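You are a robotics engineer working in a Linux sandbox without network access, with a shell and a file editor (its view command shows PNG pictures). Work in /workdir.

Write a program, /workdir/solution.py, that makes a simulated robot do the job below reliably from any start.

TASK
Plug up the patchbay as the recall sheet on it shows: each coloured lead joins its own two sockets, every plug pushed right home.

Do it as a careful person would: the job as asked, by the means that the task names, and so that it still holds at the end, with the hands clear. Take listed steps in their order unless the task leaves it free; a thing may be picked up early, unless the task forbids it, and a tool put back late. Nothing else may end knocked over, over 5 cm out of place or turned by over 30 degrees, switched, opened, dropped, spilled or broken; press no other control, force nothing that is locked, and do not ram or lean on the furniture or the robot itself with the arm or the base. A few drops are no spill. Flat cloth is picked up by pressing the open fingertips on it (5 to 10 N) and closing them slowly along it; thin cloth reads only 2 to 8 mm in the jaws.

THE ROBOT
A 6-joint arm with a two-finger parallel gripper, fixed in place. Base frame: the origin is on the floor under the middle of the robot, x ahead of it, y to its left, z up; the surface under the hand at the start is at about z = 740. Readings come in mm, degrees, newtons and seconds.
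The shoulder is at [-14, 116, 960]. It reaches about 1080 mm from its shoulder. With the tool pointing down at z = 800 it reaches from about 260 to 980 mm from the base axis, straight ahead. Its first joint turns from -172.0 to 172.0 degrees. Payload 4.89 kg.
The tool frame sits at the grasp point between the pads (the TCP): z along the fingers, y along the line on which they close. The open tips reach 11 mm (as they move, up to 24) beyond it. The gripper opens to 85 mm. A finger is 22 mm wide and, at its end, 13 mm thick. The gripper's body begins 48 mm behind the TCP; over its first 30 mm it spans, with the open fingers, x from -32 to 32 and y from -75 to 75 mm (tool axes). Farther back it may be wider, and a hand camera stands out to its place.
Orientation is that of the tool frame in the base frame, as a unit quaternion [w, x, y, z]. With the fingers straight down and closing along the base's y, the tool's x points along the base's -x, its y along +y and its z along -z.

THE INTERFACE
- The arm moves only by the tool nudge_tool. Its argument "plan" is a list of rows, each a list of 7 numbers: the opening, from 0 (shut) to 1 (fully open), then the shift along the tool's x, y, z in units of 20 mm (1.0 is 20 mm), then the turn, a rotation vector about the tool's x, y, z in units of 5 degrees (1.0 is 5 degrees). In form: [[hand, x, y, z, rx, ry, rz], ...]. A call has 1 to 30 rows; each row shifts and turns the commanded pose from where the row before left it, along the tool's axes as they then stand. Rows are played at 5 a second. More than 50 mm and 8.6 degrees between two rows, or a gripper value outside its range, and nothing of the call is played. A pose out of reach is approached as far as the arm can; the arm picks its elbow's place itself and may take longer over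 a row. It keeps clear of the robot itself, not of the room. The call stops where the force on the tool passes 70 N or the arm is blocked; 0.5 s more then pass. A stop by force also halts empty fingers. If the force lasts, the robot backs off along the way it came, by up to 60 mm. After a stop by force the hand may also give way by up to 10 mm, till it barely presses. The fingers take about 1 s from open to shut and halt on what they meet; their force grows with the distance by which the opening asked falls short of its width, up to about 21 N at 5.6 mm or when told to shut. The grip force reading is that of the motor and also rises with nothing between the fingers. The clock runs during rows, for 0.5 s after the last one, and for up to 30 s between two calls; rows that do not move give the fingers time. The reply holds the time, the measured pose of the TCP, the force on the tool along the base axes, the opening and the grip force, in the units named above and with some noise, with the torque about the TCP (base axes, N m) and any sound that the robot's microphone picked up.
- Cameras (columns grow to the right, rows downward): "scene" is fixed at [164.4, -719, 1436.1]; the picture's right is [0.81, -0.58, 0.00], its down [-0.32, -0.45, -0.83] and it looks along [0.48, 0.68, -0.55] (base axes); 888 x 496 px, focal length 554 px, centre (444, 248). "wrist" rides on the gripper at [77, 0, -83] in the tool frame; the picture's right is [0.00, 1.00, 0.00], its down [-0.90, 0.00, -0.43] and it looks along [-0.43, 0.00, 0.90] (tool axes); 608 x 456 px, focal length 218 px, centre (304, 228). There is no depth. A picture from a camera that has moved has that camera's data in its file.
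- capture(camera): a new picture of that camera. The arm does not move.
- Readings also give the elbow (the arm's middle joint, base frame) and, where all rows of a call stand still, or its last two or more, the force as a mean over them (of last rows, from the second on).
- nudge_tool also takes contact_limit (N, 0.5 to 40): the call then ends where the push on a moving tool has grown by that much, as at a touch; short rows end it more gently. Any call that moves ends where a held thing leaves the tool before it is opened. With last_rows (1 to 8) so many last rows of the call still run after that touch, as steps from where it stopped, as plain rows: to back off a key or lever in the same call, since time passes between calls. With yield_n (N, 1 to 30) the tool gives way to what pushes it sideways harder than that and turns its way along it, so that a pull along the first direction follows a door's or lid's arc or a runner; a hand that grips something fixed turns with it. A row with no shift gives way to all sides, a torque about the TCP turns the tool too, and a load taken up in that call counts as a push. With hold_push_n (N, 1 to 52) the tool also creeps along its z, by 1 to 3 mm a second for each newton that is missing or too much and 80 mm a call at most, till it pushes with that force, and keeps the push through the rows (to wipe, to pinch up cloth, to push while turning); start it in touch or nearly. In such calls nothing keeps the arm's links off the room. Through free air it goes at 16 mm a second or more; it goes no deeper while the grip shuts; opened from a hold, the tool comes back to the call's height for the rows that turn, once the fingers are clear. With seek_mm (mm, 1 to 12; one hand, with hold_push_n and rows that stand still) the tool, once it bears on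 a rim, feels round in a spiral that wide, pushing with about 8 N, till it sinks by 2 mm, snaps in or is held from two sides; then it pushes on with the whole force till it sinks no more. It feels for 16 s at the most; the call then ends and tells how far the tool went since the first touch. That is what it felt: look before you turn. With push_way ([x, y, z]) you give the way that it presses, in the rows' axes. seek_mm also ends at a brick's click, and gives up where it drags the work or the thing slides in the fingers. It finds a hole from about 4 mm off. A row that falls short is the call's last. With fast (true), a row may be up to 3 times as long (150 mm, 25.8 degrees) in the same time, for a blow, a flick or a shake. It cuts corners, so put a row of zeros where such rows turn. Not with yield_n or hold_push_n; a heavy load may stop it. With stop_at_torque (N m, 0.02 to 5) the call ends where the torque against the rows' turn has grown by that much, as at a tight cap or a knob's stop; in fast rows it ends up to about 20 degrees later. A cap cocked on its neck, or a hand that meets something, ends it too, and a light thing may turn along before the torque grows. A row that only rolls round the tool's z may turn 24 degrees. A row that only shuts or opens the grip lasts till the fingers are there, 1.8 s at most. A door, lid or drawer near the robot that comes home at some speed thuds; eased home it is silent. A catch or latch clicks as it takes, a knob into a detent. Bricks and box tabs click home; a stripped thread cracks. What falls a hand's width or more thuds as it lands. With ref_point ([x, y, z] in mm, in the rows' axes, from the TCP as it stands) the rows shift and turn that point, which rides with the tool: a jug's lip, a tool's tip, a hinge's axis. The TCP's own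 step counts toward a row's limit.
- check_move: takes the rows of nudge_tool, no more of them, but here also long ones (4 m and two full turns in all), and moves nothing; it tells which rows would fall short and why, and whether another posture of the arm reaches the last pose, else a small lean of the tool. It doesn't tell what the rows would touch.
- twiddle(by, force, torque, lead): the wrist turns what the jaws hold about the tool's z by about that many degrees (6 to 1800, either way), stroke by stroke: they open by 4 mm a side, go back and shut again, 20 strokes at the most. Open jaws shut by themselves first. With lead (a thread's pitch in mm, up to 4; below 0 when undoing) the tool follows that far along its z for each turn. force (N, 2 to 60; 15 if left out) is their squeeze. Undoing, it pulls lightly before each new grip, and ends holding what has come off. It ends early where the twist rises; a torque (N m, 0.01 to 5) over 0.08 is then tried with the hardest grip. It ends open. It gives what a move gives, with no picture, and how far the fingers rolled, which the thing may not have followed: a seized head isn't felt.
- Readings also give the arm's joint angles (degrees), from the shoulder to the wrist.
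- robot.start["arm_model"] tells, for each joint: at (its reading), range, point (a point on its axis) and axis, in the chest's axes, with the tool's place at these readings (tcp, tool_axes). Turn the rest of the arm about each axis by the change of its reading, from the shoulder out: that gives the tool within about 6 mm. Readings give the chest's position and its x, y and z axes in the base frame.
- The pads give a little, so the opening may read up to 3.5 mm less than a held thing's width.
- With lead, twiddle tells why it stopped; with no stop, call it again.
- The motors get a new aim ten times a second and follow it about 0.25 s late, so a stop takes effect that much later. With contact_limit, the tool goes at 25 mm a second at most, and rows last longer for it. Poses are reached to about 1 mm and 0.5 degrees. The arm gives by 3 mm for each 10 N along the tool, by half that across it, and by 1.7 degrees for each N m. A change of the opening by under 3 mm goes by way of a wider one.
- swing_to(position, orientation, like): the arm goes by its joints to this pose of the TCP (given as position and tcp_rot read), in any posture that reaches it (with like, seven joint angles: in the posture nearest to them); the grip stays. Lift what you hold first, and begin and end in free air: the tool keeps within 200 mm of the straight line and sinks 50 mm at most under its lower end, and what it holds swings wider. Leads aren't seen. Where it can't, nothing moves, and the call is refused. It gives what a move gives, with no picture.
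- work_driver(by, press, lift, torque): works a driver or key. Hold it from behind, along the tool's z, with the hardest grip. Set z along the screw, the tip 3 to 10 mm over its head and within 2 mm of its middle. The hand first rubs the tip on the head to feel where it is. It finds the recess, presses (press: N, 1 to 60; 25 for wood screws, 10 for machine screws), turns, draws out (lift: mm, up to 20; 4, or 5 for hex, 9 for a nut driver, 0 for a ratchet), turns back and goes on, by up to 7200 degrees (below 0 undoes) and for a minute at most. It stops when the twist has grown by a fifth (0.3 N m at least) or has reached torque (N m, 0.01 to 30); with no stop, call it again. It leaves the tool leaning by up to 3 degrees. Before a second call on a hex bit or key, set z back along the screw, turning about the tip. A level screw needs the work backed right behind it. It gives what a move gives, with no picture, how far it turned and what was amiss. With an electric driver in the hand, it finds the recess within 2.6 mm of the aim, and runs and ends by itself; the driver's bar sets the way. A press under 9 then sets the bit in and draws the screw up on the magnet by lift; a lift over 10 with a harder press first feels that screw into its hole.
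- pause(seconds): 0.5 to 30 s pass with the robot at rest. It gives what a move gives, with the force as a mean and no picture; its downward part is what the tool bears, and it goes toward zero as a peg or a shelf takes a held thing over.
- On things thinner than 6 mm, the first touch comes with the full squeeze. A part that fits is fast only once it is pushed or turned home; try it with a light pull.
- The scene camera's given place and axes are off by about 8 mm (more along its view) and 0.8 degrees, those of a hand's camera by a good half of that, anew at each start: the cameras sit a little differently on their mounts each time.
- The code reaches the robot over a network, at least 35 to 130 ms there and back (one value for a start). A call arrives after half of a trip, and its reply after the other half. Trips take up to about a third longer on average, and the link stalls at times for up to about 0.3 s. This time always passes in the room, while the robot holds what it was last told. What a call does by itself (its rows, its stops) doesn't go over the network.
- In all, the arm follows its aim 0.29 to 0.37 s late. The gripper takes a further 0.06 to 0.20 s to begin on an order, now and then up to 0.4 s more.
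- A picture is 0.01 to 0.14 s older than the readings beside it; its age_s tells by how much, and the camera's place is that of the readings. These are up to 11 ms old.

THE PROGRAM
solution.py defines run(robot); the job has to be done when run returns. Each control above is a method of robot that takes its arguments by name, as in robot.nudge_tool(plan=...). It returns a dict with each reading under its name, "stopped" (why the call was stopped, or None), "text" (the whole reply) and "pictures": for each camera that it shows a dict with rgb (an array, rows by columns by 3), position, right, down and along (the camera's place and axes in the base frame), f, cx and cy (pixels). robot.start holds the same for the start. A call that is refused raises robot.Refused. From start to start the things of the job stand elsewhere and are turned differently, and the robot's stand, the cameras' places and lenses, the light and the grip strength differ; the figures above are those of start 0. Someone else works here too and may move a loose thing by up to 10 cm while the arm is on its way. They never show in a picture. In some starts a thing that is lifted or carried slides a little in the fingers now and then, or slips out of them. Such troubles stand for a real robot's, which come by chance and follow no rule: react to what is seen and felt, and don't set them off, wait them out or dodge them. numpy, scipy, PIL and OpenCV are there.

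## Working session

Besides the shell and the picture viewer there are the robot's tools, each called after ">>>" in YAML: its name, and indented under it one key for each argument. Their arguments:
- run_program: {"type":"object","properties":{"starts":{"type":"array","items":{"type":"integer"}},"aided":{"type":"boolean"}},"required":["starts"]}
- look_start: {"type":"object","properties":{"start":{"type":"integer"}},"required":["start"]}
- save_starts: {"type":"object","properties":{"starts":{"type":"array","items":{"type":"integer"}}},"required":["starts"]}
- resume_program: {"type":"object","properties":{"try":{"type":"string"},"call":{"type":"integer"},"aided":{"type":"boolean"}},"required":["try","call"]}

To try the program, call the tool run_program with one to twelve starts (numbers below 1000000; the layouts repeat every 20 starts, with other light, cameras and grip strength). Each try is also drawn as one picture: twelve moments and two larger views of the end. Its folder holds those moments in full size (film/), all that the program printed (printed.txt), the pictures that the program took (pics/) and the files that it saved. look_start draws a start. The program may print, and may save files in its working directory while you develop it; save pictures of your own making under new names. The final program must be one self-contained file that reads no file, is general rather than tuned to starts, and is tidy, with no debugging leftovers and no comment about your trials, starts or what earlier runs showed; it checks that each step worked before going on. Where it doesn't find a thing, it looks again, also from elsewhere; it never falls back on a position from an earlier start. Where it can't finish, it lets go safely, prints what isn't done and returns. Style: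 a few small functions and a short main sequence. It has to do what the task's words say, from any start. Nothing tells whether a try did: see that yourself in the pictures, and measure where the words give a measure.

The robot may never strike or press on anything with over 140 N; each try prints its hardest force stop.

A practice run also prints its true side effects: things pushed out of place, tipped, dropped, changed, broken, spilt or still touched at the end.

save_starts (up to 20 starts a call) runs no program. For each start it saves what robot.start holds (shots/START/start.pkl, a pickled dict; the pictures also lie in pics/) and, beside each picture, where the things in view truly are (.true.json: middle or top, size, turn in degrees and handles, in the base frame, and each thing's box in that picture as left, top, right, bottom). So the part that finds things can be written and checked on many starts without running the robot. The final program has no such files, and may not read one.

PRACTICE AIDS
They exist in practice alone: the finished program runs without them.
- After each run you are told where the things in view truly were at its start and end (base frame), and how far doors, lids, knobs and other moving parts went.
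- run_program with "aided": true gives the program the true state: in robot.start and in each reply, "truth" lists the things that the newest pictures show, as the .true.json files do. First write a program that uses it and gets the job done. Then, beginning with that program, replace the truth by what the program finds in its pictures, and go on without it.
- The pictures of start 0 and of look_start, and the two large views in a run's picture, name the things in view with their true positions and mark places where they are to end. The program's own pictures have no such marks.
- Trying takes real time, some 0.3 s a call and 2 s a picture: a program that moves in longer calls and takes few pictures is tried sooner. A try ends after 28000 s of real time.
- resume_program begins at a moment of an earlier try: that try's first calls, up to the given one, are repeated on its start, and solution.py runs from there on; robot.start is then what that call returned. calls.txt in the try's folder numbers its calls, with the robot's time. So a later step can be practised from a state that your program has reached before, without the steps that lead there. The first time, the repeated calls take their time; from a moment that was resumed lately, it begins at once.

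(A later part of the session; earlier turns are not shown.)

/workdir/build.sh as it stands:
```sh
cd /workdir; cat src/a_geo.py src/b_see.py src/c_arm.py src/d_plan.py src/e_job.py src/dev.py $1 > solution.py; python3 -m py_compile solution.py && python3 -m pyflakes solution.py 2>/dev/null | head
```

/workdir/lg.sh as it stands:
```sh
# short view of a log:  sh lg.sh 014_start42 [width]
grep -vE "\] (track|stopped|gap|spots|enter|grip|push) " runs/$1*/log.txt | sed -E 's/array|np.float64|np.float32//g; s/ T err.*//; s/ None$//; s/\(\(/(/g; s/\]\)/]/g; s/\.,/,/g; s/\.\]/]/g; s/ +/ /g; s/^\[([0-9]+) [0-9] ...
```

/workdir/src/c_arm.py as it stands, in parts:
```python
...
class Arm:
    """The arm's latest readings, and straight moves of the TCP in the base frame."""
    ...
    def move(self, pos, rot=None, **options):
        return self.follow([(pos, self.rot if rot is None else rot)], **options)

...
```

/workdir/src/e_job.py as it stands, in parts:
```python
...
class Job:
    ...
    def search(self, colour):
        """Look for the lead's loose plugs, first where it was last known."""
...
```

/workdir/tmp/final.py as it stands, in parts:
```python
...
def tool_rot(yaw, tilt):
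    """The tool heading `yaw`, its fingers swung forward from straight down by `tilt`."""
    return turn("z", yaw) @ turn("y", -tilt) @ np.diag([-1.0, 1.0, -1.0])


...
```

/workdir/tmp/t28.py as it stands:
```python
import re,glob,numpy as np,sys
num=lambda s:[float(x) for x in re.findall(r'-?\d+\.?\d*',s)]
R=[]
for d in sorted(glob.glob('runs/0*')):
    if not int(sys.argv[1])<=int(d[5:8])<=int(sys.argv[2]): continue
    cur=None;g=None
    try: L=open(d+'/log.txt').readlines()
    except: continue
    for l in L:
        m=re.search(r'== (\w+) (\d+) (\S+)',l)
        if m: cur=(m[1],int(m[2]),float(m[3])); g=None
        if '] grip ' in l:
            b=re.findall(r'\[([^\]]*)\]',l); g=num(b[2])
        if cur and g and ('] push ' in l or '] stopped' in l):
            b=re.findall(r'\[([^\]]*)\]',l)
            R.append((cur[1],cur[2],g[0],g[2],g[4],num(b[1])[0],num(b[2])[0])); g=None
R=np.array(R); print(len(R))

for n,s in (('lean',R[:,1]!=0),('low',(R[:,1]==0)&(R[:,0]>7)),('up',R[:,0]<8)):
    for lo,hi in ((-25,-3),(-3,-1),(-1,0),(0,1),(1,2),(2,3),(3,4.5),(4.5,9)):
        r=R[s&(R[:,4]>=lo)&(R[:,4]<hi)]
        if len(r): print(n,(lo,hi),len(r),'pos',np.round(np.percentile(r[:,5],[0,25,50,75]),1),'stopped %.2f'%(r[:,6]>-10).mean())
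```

>>> run_program:
  starts: [313,304,314,315,316,317]

```text
start 313: the program ran to its end; ended at 891 s after 424 calls; force stops 0; side effects: none; picture: runs/034_start313/film.png
truly, at the start (base frame, mm): green patch lead middle [569.0, 418.0, 743.0]; green jack plug middle [702.0, 388.0, 747.0], turned -129.0 degrees; green jack plug middle [686.0, 343.0, 747.0], turned -129.0 degrees; red patch lead middle [545.0, 208.0, 743.0]; red jack plug middle [677.0, 276.0, 747.0], turned -71.0 degrees; red jack plug middle [676.0, 229.0, 747.0], turned -71.0 degrees; white patch lead middle [388.0, 97.0, 743.0]; white jack plug middle [516.0, 130.0, 747.0], turned -86.0 degrees; white jack plug middle [536.0, 87.0, 747.0], turned -86.0 degrees; yellow patch lead middle [382.0, 31.0, 743.0]; yellow jack plug middle [530.0, 40.0, 747.0], turned -95.0 degrees; yellow jack plug middle [511.0, -3.0, 747.0], turned -95.0 degrees; blue patch lead middle [424.0, -72.0, 743.0]; blue jack plug middle [555.0, -52.0, 747.0], turned -91.0 degrees; blue jack plug middle [571.0, -96.0, 747.0], turned -91.0 degrees; pink patch lead middle [396.0, -213.0, 743.0]
truly, at the end (base frame, mm): green patch lead middle [557.0, 86.0, 808.0]; green jack plug middle [687.0, 77.0, 852.0], turned -100.0 degrees; green jack plug middle [691.0, 102.0, 802.0], turned -99.0 degrees; red patch lead middle [560.0, 91.0, 790.0]; red jack plug middle [695.0, 128.0, 852.0], turned -100.0 degrees; red jack plug middle [674.0, 0.0, 802.0], turned -99.0 degrees; white patch lead middle [549.0, 42.0, 802.0]; white jack plug middle [678.0, 25.0, 852.0], turned -100.0 degrees; white jack plug middle [683.0, 51.0, 802.0], turned -99.0 degrees; yellow patch lead middle [541.0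, -41.0, 796.0]; yellow jack plug middle [670.0, -26.0, 852.0], turned 81.0 degrees; yellow jack plug middle [657.0, -103.0, 802.0], turned 80.0 degrees; blue patch lead middle [522.0, -111.0, 799.0]; blue jack plug middle [661.0, -77.0, 852.0], turned -100.0 degrees; blue jack plug middle [639.0, -205.0, 802.0], turned -100.0 degrees; pink patch lead middle [527.0, -78.0, 797.0]
plugged 16 tries {12: ['pulled', 'home'], 14: ['pulled', 'home']}
Every lead is plugged as the sheet shows.

start 304: the program ran to its end; ended at 845 s after 418 calls; force stops 0; side effects: none; picture: runs/034_start304/film.png
truly, at the start (base frame, mm): green patch lead middle [712.0, 128.0, 743.0]; green jack plug middle [823.0, 201.0, 747.0], turned -66.0 degrees; green jack plug middle [856.0, 167.0, 747.0], turned -66.0 degrees; red patch lead middle [615.0, 32.0, 743.0]; red jack plug middle [749.0, 95.0, 747.0], turned -70.0 degrees; red jack plug middle [744.0, 56.0, 747.0], turned -71.0 degrees; white patch lead middle [668.0, -34.0, 743.0]; white jack plug middle [795.0, 5.0, 747.0], turned -83.0 degrees; white jack plug middle [816.0, -37.0, 747.0], turned -83.0 degrees; yellow patch lead middle [612.0, -155.0, 744.0]; yellow jack plug middle [745.0, -87.0, 747.0], turned -71.0 degrees; yellow jack plug middle [742.0, -134.0, 747.0], turned -72.0 degrees; blue patch lead middle [630.0, -195.0, 745.0]; blue jack plug middle [762.0, -182.0, 747.0], turned -91.0 degrees; blue jack plug middle [775.0, -220.0, 747.0], turned -92.0 degrees; pink patch lead middle [655.0, -299.0, 743.0]
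truly, at the end (base frame, mm): green patch lead middle [735.0, -20.0, 800.0]; green jack plug middle [866.0, -33.0, 852.0], turned -89.0 degrees; green jack plug middle [865.0, -7.0, 802.0], turned -88.0 degrees; red patch lead middle [734.0, -46.0, 799.0]; red jack plug middle [865.0, 19.0, 852.0], turned -89.0 degrees; red jack plug middle [868.0, -111.0, 802.0], turned -88.0 degrees; white patch lead middle [733.0, -81.0, 810.0]; white jack plug middle [867.0, -85.0, 852.0], turned -89.0 degrees; white jack plug middle [867.0, -59.0, 802.0], turned -88.0 degrees; yellow patch lead middle [740.0, -165.0, 797.0]; yellow jack plug middle [870.0, -215.0, 802.0], turned 91.0 degrees; yellow jack plug middle [869.0, -137.0, 852.0], turned 91.0 degrees; blue patch lead middle [749.0, -260.0, 805.0]; blue jack plug middle [873.0, -319.0, 802.0], turned -89.0 degrees; blue jack plug middle [870.0, -189.0, 852.0], turned -88.0 degrees; pink patch lead middle [742.0, -218.0, 790.0]
plugged 16 tries {12: ['pulled', 'home'], 14: ['pulled', 'home']}
Every lead is plugged as the sheet shows.

start 314: the program ran to its end; ended at 942 s after 455 calls; force stops 0; side effects: none; picture: runs/034_start314/film.png
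truly, at the start (base frame, mm): green patch lead middle [452.0, 307.0, 743.0]; green jack plug middle [583.0, 330.0, 747.0], turned -90.0 degrees; green jack plug middle [599.0, 286.0, 747.0], turned -90.0 degrees; red patch lead middle [578.0, 374.0, 743.0]; red jack plug middle [723.0, 344.0, 747.0], turned -110.0 degrees; red jack plug middle [693.0, 308.0, 747.0], turned -110.0 degrees; white patch lead middle [447.0, 161.0, 743.0]; white jack plug middle [578.0, 182.0, 747.0], turned -91.0 degrees; white jack plug middle [594.0, 138.0, 747.0], turned -91.0 degrees; yellow patch lead middle [469.0, 32.0, 745.0]; yellow jack plug middle [610.0, 73.0, 747.0], turned -81.0 degrees; yellow jack plug middle [600.0, 45.0, 747.0], turned -78.0 degrees; blue patch lead middle [456.0, -26.0, 744.0]; blue jack plug middle [586.0, -36.0, 747.0], turned -104.0 degrees; blue jack plug middle [599.0, -69.0, 747.0], turned -100.0 degrees; pink patch lead middle [433.0, -148.0, 743.0]
truly, at the end (base frame, mm): green patch lead middle [557.0, 88.0, 799.0]; green jack plug middle [687.0, 81.0, 852.0], turned -89.0 degrees; green jack plug middle [687.0, 106.0, 802.0], turned -89.0 degrees; red patch lead middle [556.0, 68.0, 799.0]; red jack plug middle [686.0, 132.0, 852.0], turned -89.0 degrees; red jack plug middle [689.0, 3.0, 802.0], turned -89.0 degrees; white patch lead middle [557.0, 31.0, 801.0]; white jack plug middle [688.0, 29.0, 852.0], turned -89.0 degrees; white jack plug middle [688.0, 54.0, 802.0], turned -89.0 degrees; yellow patch lead middle [566.0, -62.0, 795.0]; yellow jack plug middle [690.0, -24.0, 852.0], turned 92.0 degrees; yellow jack plug middle [691.0, -101.0, 802.0], turned 91.0 degrees; blue patch lead middle [561.0, -134.0, 798.0]; blue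 jack plug middle [691.0, -75.0, 852.0], turned -89.0 degrees; blue jack plug middle [694.0, -205.0, 802.0], turned -89.0 degrees; pink patch lead middle [560.0, -103.0, 796.0]
plugged 16 tries {2: ['not in', 'home'], 12: ['pulled', 'home'], 14: ['pulled', 'home']}
Every lead is plugged as the sheet shows.

start 315: the program ran to its end; ended at 1002 s after 471 calls; force stops 0; side effects: none; picture: runs/034_start315/film.png
truly, at the start (base frame, mm): green patch lead middle [490.0, 149.0, 743.0]; green jack plug middle [623.0, 155.0, 747.0], turned -97.0 degrees; green jack plug middle [634.0, 110.0, 747.0], turned -97.0 degrees; red patch lead middle [462.0, 66.0, 743.0]; red jack plug middle [609.0, 46.0, 747.0], turned -106.0 degrees; red jack plug middle [581.0, 8.0, 747.0], turned -106.0 degrees; white patch lead middle [496.0, -104.0, 744.0]; white jack plug middle [627.0, -60.0, 747.0], turned -77.0 degrees; white jack plug middle [636.0, -93.0, 747.0], turned -75.0 degrees; yellow patch lead middle [524.0, -155.0, 744.0]; yellow jack plug middle [671.0, -140.0, 747.0], turned -93.0 degrees; yellow jack plug middle [655.0, -185.0, 747.0], turned -92.0 degrees; blue patch lead middle [482.0, -298.0, 743.0]; blue jack plug middle [607.0, -253.0, 747.0], turned -79.0 degrees; blue jack plug middle [631.0, -293.0, 747.0], turned -79.0 degrees; pink patch lead middle [509.0, -359.0, 743.0]
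truly, at the end (base frame, mm): green patch lead middle [595.0, -32.0, 789.0]; green jack plug middle [723.0, -9.0, 802.0], turned -86.0 degrees; green jack plug middle [725.0, -35.0, 852.0], turned -86.0 degrees; red patch lead middle [597.0, -52.0, 792.0]; red jack plug middle [721.0, 17.0, 852.0], turned -86.0 degrees; red jack plug middle [731.0, -113.0, 802.0], turned -85.0 degrees; white patch lead middle [599.0, -91.0, 790.0]; white jack plug middle [727.0, -61.0, 802.0], turned -86.0 degrees; white jack plug middle [729.0, -87.0, 852.0], turned -86.0 degrees; yellow patch lead middle [610.0, -185.0, 797.0]; yellow jack plug middle [733.0, -139.0, 852.0], turned 95.0 degrees; yellow jack plug middle [738.0, -216.0, 802.0], turned 94.0 degrees; blue patch lead middle [617.0, -254.0, 813.0]; blue jack plug middle [736.0, -191.0, 852.0], turned 95.0 degrees; blue jack plug middle [746.0, -320.0, 802.0], turned 94.0 degrees; pink patch lead middle [610.0, -226.0, 791.0]
plugged 16 tries {3: ['pulled', 'home'], 10: ['missed', 'made room', 'home'], 14: ['pulled', 'home']}
Every lead is plugged as the sheet shows.

start 316: the program ran to its end; ended at 1560 s after 838 calls; force stops 0; side effects: none; picture: runs/034_start316/film.png
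truly, at the start (base frame, mm): green patch lead middle [486.0, 275.0, 743.0]; green jack plug middle [615.0, 242.0, 747.0], turned -114.0 degrees; green jack plug middle [612.0, 195.0, 747.0], turned -114.0 degrees; red patch lead middle [311.0, 9.0, 744.0]; red jack plug middle [456.0, 52.0, 747.0], turned -81.0 degrees; red jack plug middle [442.0, -16.0, 747.0], turned -89.0 degrees; white patch lead middle [434.0, 51.0, 743.0]; white jack plug middle [569.0, 49.0, 747.0], turned -99.0 degrees; white jack plug middle [572.0, 6.0, 747.0], turned -95.0 degrees; yellow patch lead middle [443.0, -65.0, 743.0]; yellow jack plug middle [589.0, -98.0, 747.0], turned -115.0 degrees; yellow jack plug middle [556.0, -131.0, 747.0], turned -115.0 degrees; blue patch lead middle [414.0, -213.0, 743.0]; blue jack plug middle [543.0, -181.0, 747.0], turned -86.0 degrees; blue jack plug middle [562.0, -224.0, 747.0], turned -86.0 degrees; pink patch lead middle [399.0, -308.0, 743.0]
truly, at the end (base frame, mm): green patch lead middle [506.0, -71.0, 811.0]; green jack plug middle [639.0, -66.0, 852.0], turned -89.0 degrees; green jack plug middle [639.0, -40.0, 802.0], turned -88.0 degrees; red patch lead middle [456.0, -62.0, 778.0]; red jack plug middle [349.0, -242.0, 747.0], turned -24.0 degrees; red jack plug middle [638.0, -14.0, 852.0], turned 91.0 degrees; white patch lead middle [508.0, -123.0, 809.0]; white jack plug middle [641.0, -118.0, 852.0], turned -89.0 degrees; white jack plug middle [640.0, -92.0, 802.0], turned -88.0 degrees; yellow patch lead middle [514.0, -193.0, 812.0]; yellow jack plug middle [644.0, -248.0, 802.0], turned -89.0 degrees; yellow jack plug middle [642.0, -170.0, 852.0], turned -88.0 degrees; blue patch lead middle [514.0, -277.0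, 800.0]; blue jack plug middle [643.0, -222.0, 852.0], turned -89.0 degrees; blue jack plug middle [646.0, -352.0, 802.0], turned -89.0 degrees; pink patch lead middle [517.0, -251.0, 788.0]
plugged 15 tries {0: ['made room', 'missed', 'missed', 'pulled', 'pulled', 'home'], 10: ['missed', 'made room', 'missed', 'pulled', 'made room', 'missed', 'made room', 'missed', 'missed', 'pulled', 'missed', 'made room'], 12: ['pulled', 'home'], 14: ['pulled', 'made room', 'missed', 'missed', 'pulled', 'home'], 15: ['pulled', 'home']}
plugged 15 tries {}
plugged 15 tries {}
Not plugged right home: red

start 317: the program ran to its end; ended at 1119 s after 559 calls; force stops 0; side effects: none; picture: runs/034_start317/film.png
truly, at the start (base frame, mm): green patch lead middle [467.0, 178.0, 745.0]; green jack plug middle [595.0, 144.0, 747.0], turned -115.0 degrees; green jack plug middle [591.0, 96.0, 747.0], turned -117.0 degrees; red patch lead middle [563.0, 116.0, 743.0]; red jack plug middle [710.0, 94.0, 747.0], turned -107.0 degrees; red jack plug middle [682.0, 56.0, 747.0], turned -107.0 degrees; white patch lead middle [491.0, -29.0, 743.0]; white jack plug middle [623.0, -37.0, 747.0], turned -104.0 degrees; white jack plug middle [629.0, -84.0, 747.0], turned -104.0 degrees; yellow patch lead middle [519.0, -116.0, 743.0]; yellow jack plug middle [663.0, -154.0, 747.0], turned -113.0 degrees; yellow jack plug middle [631.0, -188.0, 747.0], turned -113.0 degrees; blue patch lead middle [444.0, -276.0, 743.0]; blue jack plug middle [573.0, -243.0, 747.0], turned -86.0 degrees; blue jack plug middle [592.0, -286.0, 747.0], turned -86.0 degrees; pink patch lead middle [484.0, -335.0, 743.0]
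truly, at the end (base frame, mm): green patch lead middle [612.0, -70.0, 798.0]; green jack plug middle [742.0, -78.0, 852.0], turned -91.0 degrees; green jack plug middle [742.0, -52.0, 802.0], turned -90.0 degrees; red patch lead middle [610.0, -87.0, 799.0]; red jack plug middle [742.0, -26.0, 852.0], turned -90.0 degrees; red jack plug middle [741.0, -156.0, 802.0], turned -90.0 degrees; white patch lead middle [607.0, -121.0, 811.0]; white jack plug middle [741.0, -130.0, 852.0], turned -91.0 degrees; white jack plug middle [741.0, -104.0, 802.0], turned -90.0 degrees; yellow patch lead middle [618.0, -217.0, 793.0]; yellow jack plug middle [741.0, -182.0, 852.0], turned 90.0 degrees; yellow jack plug middle [740.0, -260.0, 802.0], turned 89.0 degrees; blue patch lead middle [618.0, -296.0, 802.0]; blue jack plug middle [740.0, -364.0, 802.0], turned -91.0 degrees; blue jack plug middle [740.0, -234.0, 852.0], turned -90.0 degrees; pink patch lead middle [608.0, -251.0, 798.0]
plugged 16 tries {2: ['missed', 'home'], 6: ['missed', 'home'], 8: ['made room', 'missed', 'made room', 'missed', 'pulled', 'home'], 12: ['pulled', 'made room', 'home'], 14: ['pulled', 'home']}
Every lead is plugged as the sheet shows.
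```

```bash
cd /workdir && python3 tmp/t28.py 34 34 | head -8; sh lg.sh 034_start316 170 | head -150
```

```text
95
lean (-25, -3) 15 pos [-0.7  0.2  0.7  1.2] stopped 0.07
lean (-3, -1) 2 pos [-0.7 -0.4 -0.2  0. ] stopped 1.00
low (-1, 0) 3 pos [1.  1.2 1.5 1.6] stopped 0.00
low (0, 1) 8 pos [-0.3  0.8  1.2  1.3] stopped 0.12
low (1, 2) 7 pos [0.  0.2 0.9 1.6] stopped 0.00
low (2, 3) 4 pos [0.  0.6 0.8 1. ] stopped 0.00
low (3, 4.5) 6 pos [-0.1  0.7  0.8  1. ] stopped 0.00
2 far [ 647.3 -208.8 737.5 1.2] 16
10 rack [ 649.9 -208.8 738.7 1.4] [-1.4 1.9 1.3 -0.1 0.2 -0.1] 15
16 places {'red': ([-207, 232], 'orange': ([-139, -203], 'yellow': ([-87, 102], 'green': ([-37, 435], 'blue': ([-110, 8], 'purple': ([-146, -310], 'pink': ([-128, -110], 
16 == white 9 0.00 []
20 search (-86, 241) [([-85, 219, 7], -4, 1.0, (2.0)), ([-88, 262, 7], -12, 0.95, (6.0))]
22 fit ([-84.9, 218.2, 8.1], ([-4.1, -1. ], (1.0))
24 down [-0.7 1.1 -0.9] [0. 0.5 1.3] 18.00
26 shut 14.00 [ 5.8 -0. -20.9 0. 0. ] [ 0.3 -0.2 -0.2]
41 == white 2 0.00 []
43 search (-260, 307) [([-247, 264, 7], 92, 0.87, (72.0))]
45 fit ([-247.9, 265.6, 13.2], ([88.5, -3.3], (0.8484848484848485))
47 down [ 1.6 -0.6 -1.5] [ 0.7 -0.5 -0.2] 18.00
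49 shut 14.00 [ 5.5 0. -19.1 0. -0.2] [ 0.3 -0.7 -0.6]
63 == green 8 0.00 []
67 search (-37, 435) [([-34, 458, 7], -20, 0.84, (15.0)), ([-40, 410, 7], -28, 0.83, (16.0))]
69 fit ([-39.3, 410.1, 7.3], ([-24.3, -2.1], (0.9696969696969697))
71 down [-1.6 1.3 -0.3] [-0.8 0.3 0.3] 18.00
73 shut 14.00 [ 6. -0. -21.4 -0. -0.2] [ 1.1 -0.6 -0.7]
86 == green 1 0.00 []
88 search (-220, 319) [([-194, 319, 7], 76, 0.78, (20.0))]
90 fit ([-192.3, 319.6, 8.9], ([71.3, -6. ], (1.0))
92 down [ 0.3 0.1 -1.5] [0.1 0.6 0.5] 18.00
94 shut 14.10 [ 4.8 0. -19.2 0. 0.2] [0.3 0. 0.9]
104 == red 10 38.00 []
108 search (-207, 232) [([-214, 198, 7], 4, 0.99, (52.0)), ([-188, 271, 7], 12, 0.98, (7.0))]
110 fit ([-188.9, 269.2, 8.5], ([ 8.9, -1.2], (0.9545454545454546))
112 down [-0.2 0.1 -0.7] [0.3 0.3 0. ] 18.00
114 shut 14.50 [ 5. -0. -20.8 0. -5.1] [-0.3 0.3 0.5]
115 SHORT [441.3 52.6 773.4] [413.8 49.7 776.6] {'contact_limit': 5} [ 0.3 0.4 -0.3]
116 SHORT [441.4 52.6 773.4] [441.3 52.6 913.7] {} [-0.8 1.2 0.5]
120 SHORT [441.1 52.7 778.9] [427.1 50.6 933.7] {} [-0.4 -0.8 -0.7]
126 == red 10 38.00 ['missed']
130 search (-188, 271) [([-195, 262, 7], 4, 1.0, (301.0)), ([-213, 197, 7], 4, 0.98, (61.0))]
131 SHORT [425.5 -18.6 865. ] [425.3 -17.1 835.7] {} [-0.1 -0.5 -0.8]
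132 fit ([-214.1, 197.7, 8.3], ([ 1.3, -1.6], (0.9545454545454546))
133 SHORT [425.4 -18.3 865. ] [424.9 -16.2 789.1] {} [-0.5 -0.2 0.3]
134 SHORT [425.5 -18.3 864. ] [425.1 -17.1 806. ] {'contact_limit': 4} [0.1 0.2 0.6]
134 down [ 0.6 -2.1 96.9] [0.1 0.2 0.6] 18.00
135 SHORT [425.5 -18.3 864. ] [424.9 -16.2 792.1] {} [ 0.7 -0.4 -0.7]
137 down [ 1.9 0. -0.7] [-0.9 0.8 -0.1] 22.00
139 slid [19.4 1.6 0.2] [ 0.4 0.1 -0.4]
142 SHORT [444.3 -14.6 767.3] [430.5 -14.9 933.7] {} [-0.1 0.5 -0.8]
142 == red 10 38.00 ['missed', 'made room']
146 search (-213, 197) [([-195, 262, 7], 4, 1.0, (307.0)), ([-214, 198, 7], 4, 0.95, (22.0))]
147 SHORT [424.3 -16.9 868.3] [424.4 -16.6 835.7] {} [-1.2 0. -0.4]
148 fit ([-213.9, 197.8, 7.9], ([ 1.4, -1.3], (1.0))
149 SHORT [424.3 -16.9 868.6] [425.1 -16.2 788.7] {} [0.8 0.3 0.1]
150 SHORT [424.3 -16.9 868.6] [424.8 -16.5 809.5] {'contact_limit': 4} [ 0.1 -0.4 0.3]
150 down [ -0.8 -0.7 101.9] [ 0.1 -0.4 0.3] 18.00
158 == red 10 38.00 ['missed', 'made room', 'missed']
162 search (-214, 198) [([-214, 198, 7], 4, 0.97, (319.0)), ([-196, 262, 7], 4, 0.97, (309.0))]
164 cable [-274. 259.6 2.5] 0 0.9978227
166 cable [-273.8 260.4 2.5] 0 1.0
168 down [-1.1 0.5 1.4] [0.1 0. 0.7] 18.00
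169 cable shut 4.30 [-274.9 260.9 25.4]
172 pulled [-300.7 325.2 46. ] 4.30 [-0.2 0. -0.6]
180 == red 10 38.00 ['missed', 'made room', 'missed', 'pulled']
184 search (-100, 292) []
186 search (-210, 205) [([-222, 313, 7], 4, 0.82, (92.0)), ([-231, 329, 7], -12, 0.81, (117.0))]
187 SHORT [414.1 99.2 862.5] [413.5 99. 835.7] {} [-0.6 -0.6 1. ]
188 fit ([-222.5, 312.2, 8.3], ([ 5. , -1.3], (0.9090909090909091))
189 SHORT [414.2 99.2 862.6] [413.8 97.7 789.1] {} [ 0.5 0.3 -0.5]
190 SHORT [414.2 99.2 861.5] [414. 98.3 802.6] {'contact_limit': 4} [ 0.6 -0.3 -0.4]
190 down [ 0.4 1.5 94.4] [ 0.6 -0.3 -0.4] 18.00
191 SHORT [414.2 99.2 861.5] [413.8 97.7 792.1] {} [-0.2 0.2 0.8]
193 down [-0.9 0.4 -0.6] [-0.6 -0.7 -0.4] 22.00
195 slid [13.9 1.2 -0.5] [-0.9 -0.2 0.5]
198 SHORT [427.7 98.9 766.6] [413.6 97.7 933.7] {} [ 0. -0.2 -0.6]
198 == red 10 38.00 ['missed', 'made room', 'missed', 'pulled', 'made room']
199 SHORT [427.7 98.9 766.6] [ 423.3 -149. 963.7] {} [-0.3 0. 1.1]
202 search (-222, 313) [([-242, 327, 7], -12, 0.91, (92.0)), ([-232, 309, 7], 4, 0.84, (67.0))]
203 SHORT [404.7 94.8 879.5] [404.4 93.8 835.7] {} [-0.2 0.2 -0.4]
204 fit ([-231.2, 308.5, 8.6], ([ 4.3, -1.6], (0.9545454545454546))
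207 SHORT [404.8 93.3 869. ] [405.4 93.8 837.4] {} [0.2 0.8 0. ]
208 SHORT [404.7 93.3 869.1] [405.4 93.8 789.4] {} [ 0.1 -0.3 -0.3]
209 SHORT [404.7 93. 868. ] [405.1 93.6 810.1] {'contact_limit': 4} [ 0.2 -0.2 -0.1]
209 down [ -0.7 -0.8 100.6] [ 0.2 -0.2 -0.1] 18.00
217 == red 10 38.00 ['missed', 'made room', 'missed', 'pulled', 'made room', 'missed']
221 search (-232, 309) [([-242, 327, 7], -12, 0.9, (86.0)), ([-232, 309, 7], 4, 0.81, (374.0))]
223 fit ([-242.2, 327.1, 8.1], ([-10.9, -1.2], (0.9545454545454546))
224 SHORT [393.5 114.6 859.5] [393.9 113.8 788.9] {} [0.6 0.5 0.3]
225 SHORT [393.5 114.6 859.5] [393.7 114.1 800.1] {'contact_limit': 4} [-0.9 0.2 -0.7]
225 down [-0.4 0.8 92.6] [-0.9 0.2 -0.7] 18.00
226 SHORT [393.5 114.6 859.5] [393.9 113.8 791.9] {} [ 0.3 -0.3 0.5]
228 down [ 1.1 -0. -0.6] [-1. 0.7 0.8] 22.00
230 slid [16.4 -2.7 -0.6] [ 2.3 -0.2 2.5]
233 SHORT [410. 111.1 766.1] [396.1 113.6 933.7] {} [-0.4 -0.4 0.4]
233 == red 10 38.00 ['missed', 'made room', 'missed', 'pulled', 'made room', 'missed', 'made room']
234 SHORT [410. 111.1 766.1] [ 423.3 -149. 963.7] {} [ 0.7 -0.2 0.9]
237 search (-242, 327) [([-256, 332, 7], -12, 0.96, (88.0)), ([-262, 310, 7], 12, 0.95, (80.0))]
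238 SHORT [375.9 94.3 913.5] [374.1 93.6 835.7] {} [-0.5 -0.3 0.2]
239 fit ([-262.3, 308.9, 7.8], ([ 8.4, -1. ], (0.9545454545454546))
242 SHORT [375. 93.3 907.9] [374.1 93.1 836.6] {} [-0.1 -0.2 -0.2]
243 SHORT [375. 93.3 908. ] [374.1 93.1 788.6] {} [ 0.1 -0.6 -0.8]
244 SHORT [375. 93.3 908. ] [374.6 93.2 848.1] {'contact_limit': 4} [ 0.6 0.2 -0.5]
244 down [ 0.9 0.2 141.4] [ 0.6 0.2 -0.5] 18.00
252 == red 10 38.00 ['missed', 'made room', 'missed', 'pulled', 'made room', 'missed', 'made room', 'missed']
256 search (-262, 310) [([-255, 335, 7], -4, 0.97, (79.0)), ([-262, 309, 7], 12, 0.96, (375.0))]
257 SHORT [381. 121.7 884.7] [380.6 120.5 835.7] {} [0. 0.3 0. ]
258 fit ([-255.8, 333.8, 8.2], ([-7. , -1.9], (0.9545454545454546))
261 SHORT [381.2 119.5 871.1] [380.3 119.8 837.1] {} [ 0.3 0.3 -0.4]
262 SHORT [381. 119.6 870.5] [380.3 119.8 789.1] {} [ 0.6 0.1 -0.6]
263 SHORT [381. 119.6 870.6] [380.6 119.7 810.6] {'contact_limit': 4} [0.1 0.2 0.1]
263 down [ 0.7 -0.2 103.5] [0.1 0.2 0.1] 18.00
264 SHORT [381. 119.6 870.6] [380.3 119.8 792.1] {} [ 0. -0.2 0.5]
265 SHORT [381. 119.6 870.5] [439.8 112.5 789.1] {} [-0.5 -0.4 -0.3]
266 SHORT [381.3 119.7 869.4] [409.9 116.1 818.4] {'contact_limit': 4} [-0.1 0.7 -0.7]
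266 down [-58.5 7.2 102.3] [-0.1 0.7 -0.7] 22.00
274 == red 10 38.00 ['missed', 'made room', 'missed', 'pulled', 'made room', 'missed', 'made room', 'missed', 'missed']
278 search (-255, 335) [([-256, 335, 7], -4, 0.98, (373.0)), ([-261, 311, 7], 12, 0.92, (384.0))]
280 cable [-300.2 340.5 2.5] -10 0.9941607
282 cable [-299.5 341.1 2.5] -10 1.0
284 down [1.3 0.2 1.5] [-0.7 0. 0.6] 18.00
285 cable shut 4.00 [-298.2 341.3 25.6]
288 pulled [-299.3 324.3 43. ] 4.00 [ 0.1 -0.5 -0.1]
296 == red 10 38.00 ['missed', 'made room', 'missed', 'pulled', 'made room', 'missed', 'made room', 'missed', 'missed', 'pulled']
300 search (-100, 292) []
302 search (-210, 205) [([-260, 300, 7], -20, 0.99, (90.0)), ([-232, 306, 7], -36, 0.96, (91.0))]
303 SHORT [376.1 85.1 888.9] [376.2 87.1 835.7] {} [ 0. -0.1 -0.9]
304 fit ([-260.9, 299.2, 8.6], ([-18.8, -0.6], (0.9393939393939394))
307 SHORT [376.4 86.3 887. ] [375.8 86.4 837.4] {} [ 0. 0.5 -0.1]
308 SHORT [376.4 86.3 887. ] [375.8 86.4 789.4] {} [ 0.1 -0.7 0.1]
309 SHORT [376.4 86.3 887. ] [376.1 86.4 827.9] {'contact_limit': 4} [ 0.2 0.3 -0.2]
309 down [ 0.6 -0.1 119.6] [ 0.2 0.3 -0.2] 18.00
310 SHORT [376.4 86.3 887. ] [375.8 86.4 792.4] {} [-0.2 0.5 0.2]
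311 SHORT [377.1 85.7 887.1] [432.6 67.1 789.4] {} [ 0. -0.2 -0.2]
312 SHORT [378.6 86.2 884.8] [401.6 77.5 833.2] {'contact_limit': 4} [-0.1 0.5 0.2]
312 down [-54. 19.1 117.4] [-0.1 0.5 0.2] 22.00
320 == red 10 38.00 ['missed', 'made room', 'missed', 'pulled', 'made room', 'missed', 'made room', 'missed', 'missed', 'pulled', 'missed']
324 search (-260, 300) [([-232, 306, 7], -36, 0.98, (43.0)), ([-261, 298, 7], -20, 0.98, (371.0))]
326 fit ([-232.9, 306.1, 8.6], ([-36.7, -1.7], (1.0))
328 down [ 0.2 -0.6 13. ] [-0.1 -0.2 -0.3] 18.00
331 down [-0.7 -0.3 -0.9] [0. 0.4 0.7] 22.00
333 slid [0. 1.3 0.8] [ 0.7 -0.4 -0.3]
336 == pink 11 0.00 []
340 search (-128, -110) [([-139, -130, 7], -4, 0.98, (4.0)), ([-117, -90, 7], -4, 0.93, (8.0))]
342 fit ([-117.2, -89.1, 8.6], ([-5.7, 0.9], (0.9696969696969697))
344 down [-1. 0.2 -1.3] [-0.9 1. -0.5] 18.00
346 shut 14.00 [ 5.9 -0. -20.3 -0. -0. ] [-0.5 -0.8 0.4]
361 == yellow 12 0.00 []
365 search (-87, 102) [([-70, 118, 7], -20, 0.63, (368.0))]
367 cable [-282. 146. 2.5] -30 0.99961996
369 cable [-281.5 145.9 2.5] -30 1.0
371 down [-0.8 1.4 1.6] [-0.4 0.3 3.2] 18.00
372 cable shut 4.00 [-281.9 146. 25.7]
375 pulled [-301.2 325. 46.8] 4.00 [-0.6 -0.3 -1. ]
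383 == yellow 12 0.00 ['pulled']
387 search (-100, 292) [([-171, 188, 7], -52, 0.99, (313.0)), ([-80, 265, 7], -20, 0.97, (6.0))]
389 fit ([-78.6, 266. , 6.9], ([-20.9, 0.4], (0.9242424242424242))
391 down [-0.4 1.7 0.4] [-0.9 0. 2.1] 18.00
```

View /workdir/runs/034_start316/film.png

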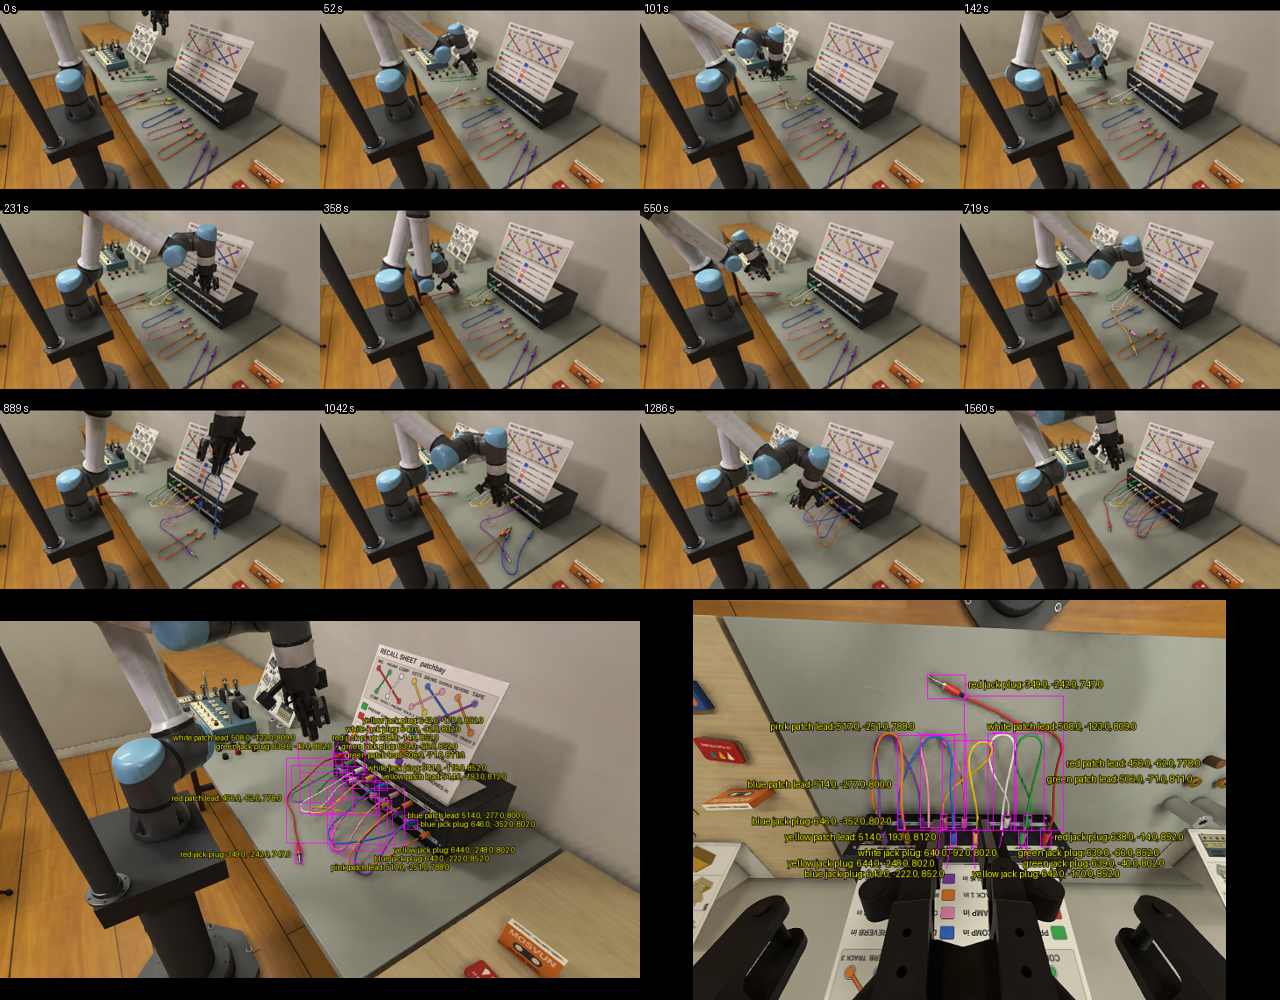

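```bash
cd /workdir && grep -c SHORT runs/02[5-9]*/log.txt runs/03[04]*/log.txt | grep -v ":0" | tr '\n' ' '; grep -h SHORT runs/02[5-9]*/log.txt runs/030*/log.txt runs/034_start317/log.txt | cut -c1-150 | head -40
cat > tmp/x4.py <<'E'

def rows_to(arm, poses):
    rows, pos, rot = [], arm.pos, arm.rot
    for p, r in poses:
        tw = Rotation.from_matrix(rot.T @ r).as_rotvec(degrees=True)
        rows.append([0.25, *(rot.T @ (p - pos) / 20).tolist(), *(tw / 5).tolist()]); pos, rot = p, r
    return rows
def run(robot):
    arm = Arm(robot)
    print(robot.start["arm_model"])
    arm.move(np.array([520, 0, 950.]), tool_rot(0, 20))
    for x in (480, 440, 420, 400):
        r = robot.check_move(plan=rows_to(arm, [(np.array([x, 0, 950.]), tool_rot(0, 25)), (np.array([x, 0, 860.]), tool_rot(0, 25)), (np.array([x, 0, 767.]), tool_rot(0, 25))]))
        print(x, {k: v for k, v in r.items() if k != "pictures"})
    arm.move(np.array([420, 0, 950.]), tool_rot(0, 25))
    r = robot.nudge_tool(plan=[[0.25, *(arm.rot.T @ [0, 0, -1]).tolist(), 0, 0, 0]] * 8); print(r["text"])
E
sh build.sh tmp/x4.py
```

```text
runs/027_start254/log.txt:2 runs/027_start273/log.txt:1 runs/027_start282/log.txt:1 runs/027_start297/log.txt:1 runs/028_start248/log.txt:1 runs/029_start301/log.txt:1 runs/029_start302/log.txt:1 runs/034_start316/log.txt:50 runs/034_start317/log.txt:1 [69 130 172]    SHORT [529.4  30.8 793.3] [421.   29.  834.5] {'contact_limit': 7} [ 2.2  0.5 -0.6]
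[107 200 274]    SHORT [513.5  23.6 793.2] [407.1  21.1 839.1] {'contact_limit': 7} [ 3.6  1.2 -0.7]
[115 215 273]    SHORT [473.8 536.4 803.2] [ 479.2  142.7 1178.8] {} [-0.4 -0.9  1.4]
[151 291 467]    SHORT [559.2 -64.9 836.1] [559.8 -65.9 914.5] {'contact_limit': 8} [ 1.  -0.5  0. ]
[464 941 1586]    SHORT [ 459.4 -132.   871.6] [ 457.5 -130.6  914.4] {} [-0.2  0.9  1.5]
[332 708 1593]    SHORT [ 744.1 -330.5  766.4] [ 693.9 -325.2  766.3] {'contact_limit': 5} [-0.1 -0.3  0.7]
[367 723 1423]    SHORT [ 464.1 -103.2  848.2] [ 463.8 -102.6  914.3] {'contact_limit': 8} [-0.4 -0.9  0.2]
[197 428 894]    SHORT [371.3 108.6 878.9] [370.9 108.4 914.4] {} [-0.5  0.3  0.3]
[521 1036 1559]    SHORT [ 451.5 -286.4  877.3] [ 451.  -285.9  914.4] {} [-0.8  1.1 -0.3]
```

>>> run_program:
  starts: [316]

```text
start 316: the program ran to its end; ended at 5 s after 7 calls; force stops 0; side effects: none; picture: runs/035_start316/film.png
truly, at the start (base frame, mm): green patch lead middle [486.0, 275.0, 743.0]; green jack plug middle [615.0, 242.0, 747.0], turned -114.0 degrees; green jack plug middle [612.0, 195.0, 747.0], turned -114.0 degrees; red patch lead middle [311.0, 9.0, 744.0]; red jack plug middle [456.0, 52.0, 747.0], turned -81.0 degrees; red jack plug middle [442.0, -16.0, 747.0], turned -89.0 degrees; white patch lead middle [434.0, 51.0, 743.0]; white jack plug middle [569.0, 49.0, 747.0], turned -99.0 degrees; white jack plug middle [572.0, 6.0, 747.0], turned -95.0 degrees; yellow patch lead middle [443.0, -65.0, 743.0]; yellow jack plug middle [589.0, -98.0, 747.0], turned -115.0 degrees; yellow jack plug middle [556.0, -131.0, 747.0], turned -115.0 degrees; blue patch lead middle [414.0, -213.0, 743.0]; blue jack plug middle [543.0, -181.0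, 747.0], turned -86.0 degrees; blue jack plug middle [562.0, -224.0, 747.0], turned -86.0 degrees; pink patch lead middle [399.0, -308.0, 743.0]
truly, at the end (base frame, mm): green patch lead middle [486.0, 275.0, 743.0]; green jack plug middle [615.0, 242.0, 747.0], turned -114.0 degrees; green jack plug middle [612.0, 195.0, 747.0], turned -114.0 degrees; red patch lead middle [311.0, 9.0, 744.0]; red jack plug middle [456.0, 52.0, 747.0], turned -81.0 degrees; red jack plug middle [442.0, -16.0, 747.0], turned -89.0 degrees; white patch lead middle [434.0, 51.0, 743.0]; white jack plug middle [569.0, 49.0, 747.0], turned -99.0 degrees; white jack plug middle [572.0, 6.0, 747.0], turned -95.0 degrees; yellow patch lead middle [443.0, -65.0, 743.0]; yellow jack plug middle [589.0, -98.0, 747.0], turned -115.0 degrees; yellow jack plug middle [556.0, -131.0, 747.0], turned -115.0 degrees; blue patch lead middle [414.0, -213.0, 743.0]; blue jack plug middle [543.0, -181.0, 747.0], turned -86.0 degrees; blue jack plug middle [562.0, -224.0, 747.0], turned -86.0 degrees; pink patch lead middle [399.0, -308.0, 743.0]
0.0], [-175.0, 175.0]], 'point': [[60.0, 0.0, 0.0], [94.6, 133.6, 0.0], [94.6, 133.6, 0.0], [52.5, 9.2, 424.9], [431.9, -88.9, 434.3], [463.7, 34.0, 434.3], [560.5, 9.0, 334.3]], 'axis': [[0.0, 0.0, 1.0], [0.2504, 0.9681, 0.0], [0.0, 0.0, 0.0], [0.2504, 0.9681, 0.0], [-0.2504, -0.9681, 0.0], [-0.9681, 0.2504, 0.0], [0.0, 0.0, -1.0]], 'slides': [False, False, False, False, False, False, False], 'tcp': [560.5, 9.0, 192.3], 'tool_axes': [[-1.0, -0.0004, 0.0], [-0.0004, 1.0, 0.0], [0.0, 0.0, -1.0]]}
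480 {'stopped': None, 'text': 'every row is in reach', 'every row is in reach': ''}
440 {'stopped': None, 'text': "would fall short: row 3 (row 3: the arm would meet the robot's body; short by 75.0 mm and 0.0 degrees; no clear posture reaches the last pose from here; it does with the tool turned by [-14.0, 0.0, -6.0] degrees about the base axes)", 'would fall short': "row 3 (row 3: the arm would meet the robot's body; short by 75.0 mm and 0.0 degrees; no clear posture reaches the last pose from here; it does with the tool turned by [-14.0, 0.0, -6.0] degrees about the base axes)"}
420 {'stopped': None, 'text': "would fall short: row 2, 3 (row 2: the arm would meet the robot's body; short by 19.0 mm and 0.0 degrees; no clear posture reaches the last pose from here; it does with the tool turned by [-10.0, 11.0, -4.0] degrees about the base axes)", 'would fall short': "row 2, 3 (row 2: the arm would meet the robot's body; short by 19.0 mm and 0.0 degrees; no clear posture reaches the last pose from here; it does with the tool turned by [-10.0, 11.0, -4.0] degrees about the base axes)"}
400 {'stopped': None, 'text': "would fall short: row 2, 3 (row 2: the arm would meet the robot's body; short by 45.0 mm and 0.0 degrees; another posture of the arm reaches the last pose)", 'would fall short': "row 2, 3 (row 2: the arm would meet the robot's body; short by 45.0 mm and 0.0 degrees; another posture of the arm reaches the last pose)"}
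t: 5.4
position: [419.7, 1.7, 877.0]
tcp_rot: [0.214, 0.001, 0.977, 0.0]
ft_force: [-0.8, 0.2, 0.3]
ft_torque: [-0.03, -0.04, -0.03]
grip_width: 21.7
gripper_force: 0.1
joint angles: [-30.7, -15.3, 0.0, 157.5, 163.8, 77.7, -28.2]
elbow: [-32.4, 64.7, 1370.8]
out of reach, approached as far as the arm can: row 4 (row 4: the arm would meet the robot's body; short by 6.0 mm and 0.0 degrees)
joints allow a turn about the tool's z of: [200.0, -140.0]
chest position: [-0.1, 0.1, 960.2]
chest axes: [[1.0, 0.0, 0.0], [0.0, 1.0, 0.0], [0.0, 0.0, 1.0]]
```

```bash
cd /workdir && cat > tmp/x4.py <<'E'

import re
def rows_to(arm, poses):
    rows, pos, rot = [], arm.pos, arm.rot
    for p, r in poses:
        tw = Rotation.from_matrix(rot.T @ r).as_rotvec(degrees=True)
        rows.append([0.25, *(rot.T @ (p - pos) / 20).tolist(), *(tw / 5).tolist()]); pos, rot = p, r
    return rows
def run(robot):
    arm = Arm(robot); out = []
    arm.move(np.array([560, 0, 1000.]), tool_rot(0, 5))
    for tilt in (0, 20, 25):
      for z in (767, 835, 915):
        for y in (-300, -150, 0, 150, 300):
          for h in ((0,) if tilt == 0 else (-130, -90, -45, 0, 45, 90, 130)):
            if tilt == 25 and z != 767: continue
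            R = tool_rot(h, tilt)
            r = robot.check_move(plan=rows_to(arm, [(np.array([580, y, z + 0.]), R), (np.array([200, y, z + 0.]), R)]))
            m = re.search(r"row (\d): ([^;]*); short by ([\d.]+) mm and ([\d.]+)", r["text"])
            out.append((tilt, z, y, h, m.groups() if m else None))
    pickle.dump(out, open("map.pkl", "wb"))
E
sh build.sh tmp/x4.py
```

```text
(no output)
```

>>> run_program:
  starts: [316,304]

```text
start 316: the program ran to its end; ended at 15 s after 156 calls; force stops 0; side effects: none; picture: runs/036_start316/film.png
truly, at the start (base frame, mm): green patch lead middle [486.0, 275.0, 743.0]; green jack plug middle [615.0, 242.0, 747.0], turned -114.0 degrees; green jack plug middle [612.0, 195.0, 747.0], turned -114.0 degrees; red patch lead middle [311.0, 9.0, 744.0]; red jack plug middle [456.0, 52.0, 747.0], turned -81.0 degrees; red jack plug middle [442.0, -16.0, 747.0], turned -89.0 degrees; white patch lead middle [434.0, 51.0, 743.0]; white jack plug middle [569.0, 49.0, 747.0], turned -99.0 degrees; white jack plug middle [572.0, 6.0, 747.0], turned -95.0 degrees; yellow patch lead middle [443.0, -65.0, 743.0]; yellow jack plug middle [589.0, -98.0, 747.0], turned -115.0 degrees; yellow jack plug middle [556.0, -131.0, 747.0], turned -115.0 degrees; blue patch lead middle [414.0, -213.0, 743.0]; blue jack plug middle [543.0, -181.0, 747.0], turned -86.0 degrees; blue jack plug middle [562.0, -224.0, 747.0], turned -86.0 degrees; pink patch lead middle [399.0, -308.0, 743.0]
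truly, at the end (base frame, mm): green patch lead middle [486.0, 275.0, 743.0]; green jack plug middle [615.0, 242.0, 747.0], turned -114.0 degrees; green jack plug middle [612.0, 195.0, 747.0], turned -114.0 degrees; red patch lead middle [311.0, 9.0, 744.0]; red jack plug middle [456.0, 52.0, 747.0], turned -81.0 degrees; red jack plug middle [442.0, -16.0, 747.0], turned -89.0 degrees; white patch lead middle [434.0, 51.0, 743.0]; white jack plug middle [569.0, 49.0, 747.0], turned -99.0 degrees; white jack plug middle [572.0, 6.0, 747.0], turned -95.0 degrees; yellow patch lead middle [443.0, -65.0, 743.0]; yellow jack plug middle [589.0, -98.0, 747.0], turned -115.0 degrees; yellow jack plug middle [556.0, -131.0, 747.0], turned -115.0 degrees; blue patch lead middle [414.0, -213.0, 743.0]; blue jack plug middle [543.0, -181.0, 747.0], turned -86.0 degrees; blue jack plug middle [562.0, -224.0, 747.0], turned -86.0 degrees; pink patch lead middle [399.0, -308.0, 743.0]

start 304: the program ran to its end; ended at 10 s after 156 calls; force stops 0; side effects: none; picture: runs/036_start304/film.png
truly, at the start (base frame, mm): green patch lead middle [712.0, 128.0, 743.0]; green jack plug middle [823.0, 201.0, 747.0], turned -66.0 degrees; green jack plug middle [856.0, 167.0, 747.0], turned -66.0 degrees; red patch lead middle [615.0, 32.0, 743.0]; red jack plug middle [749.0, 95.0, 747.0], turned -70.0 degrees; red jack plug middle [744.0, 56.0, 747.0], turned -71.0 degrees; white patch lead middle [668.0, -34.0, 743.0]; white jack plug middle [795.0, 5.0, 747.0], turned -83.0 degrees; white jack plug middle [816.0, -37.0, 747.0], turned -83.0 degrees; yellow patch lead middle [612.0, -155.0, 744.0]; yellow jack plug middle [745.0, -87.0, 747.0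], turned -71.0 degrees; yellow jack plug middle [742.0, -134.0, 747.0], turned -72.0 degrees; blue patch lead middle [630.0, -195.0, 745.0]; blue jack plug middle [762.0, -182.0, 747.0], turned -91.0 degrees; blue jack plug middle [775.0, -220.0, 747.0], turned -92.0 degrees; pink patch lead middle [655.0, -299.0, 743.0]
truly, at the end (base frame, mm): green patch lead middle [712.0, 128.0, 743.0]; green jack plug middle [823.0, 201.0, 747.0], turned -66.0 degrees; green jack plug middle [856.0, 167.0, 747.0], turned -66.0 degrees; red patch lead middle [615.0, 32.0, 743.0]; red jack plug middle [749.0, 95.0, 747.0], turned -70.0 degrees; red jack plug middle [744.0, 56.0, 747.0], turned -71.0 degrees; white patch lead middle [668.0, -34.0, 743.0]; white jack plug middle [795.0, 5.0, 747.0], turned -83.0 degrees; white jack plug middle [816.0, -37.0, 747.0], turned -83.0 degrees; yellow patch lead middle [612.0, -155.0, 744.0]; yellow jack plug middle [745.0, -87.0, 747.0], turned -71.0 degrees; yellow jack plug middle [742.0, -134.0, 747.0], turned -72.0 degrees; blue patch lead middle [630.0, -195.0, 745.0]; blue jack plug middle [762.0, -182.0, 747.0], turned -91.0 degrees; blue jack plug middle [775.0, -220.0, 747.0], turned -92.0 degrees; pink patch lead middle [655.0, -299.0, 743.0]
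```

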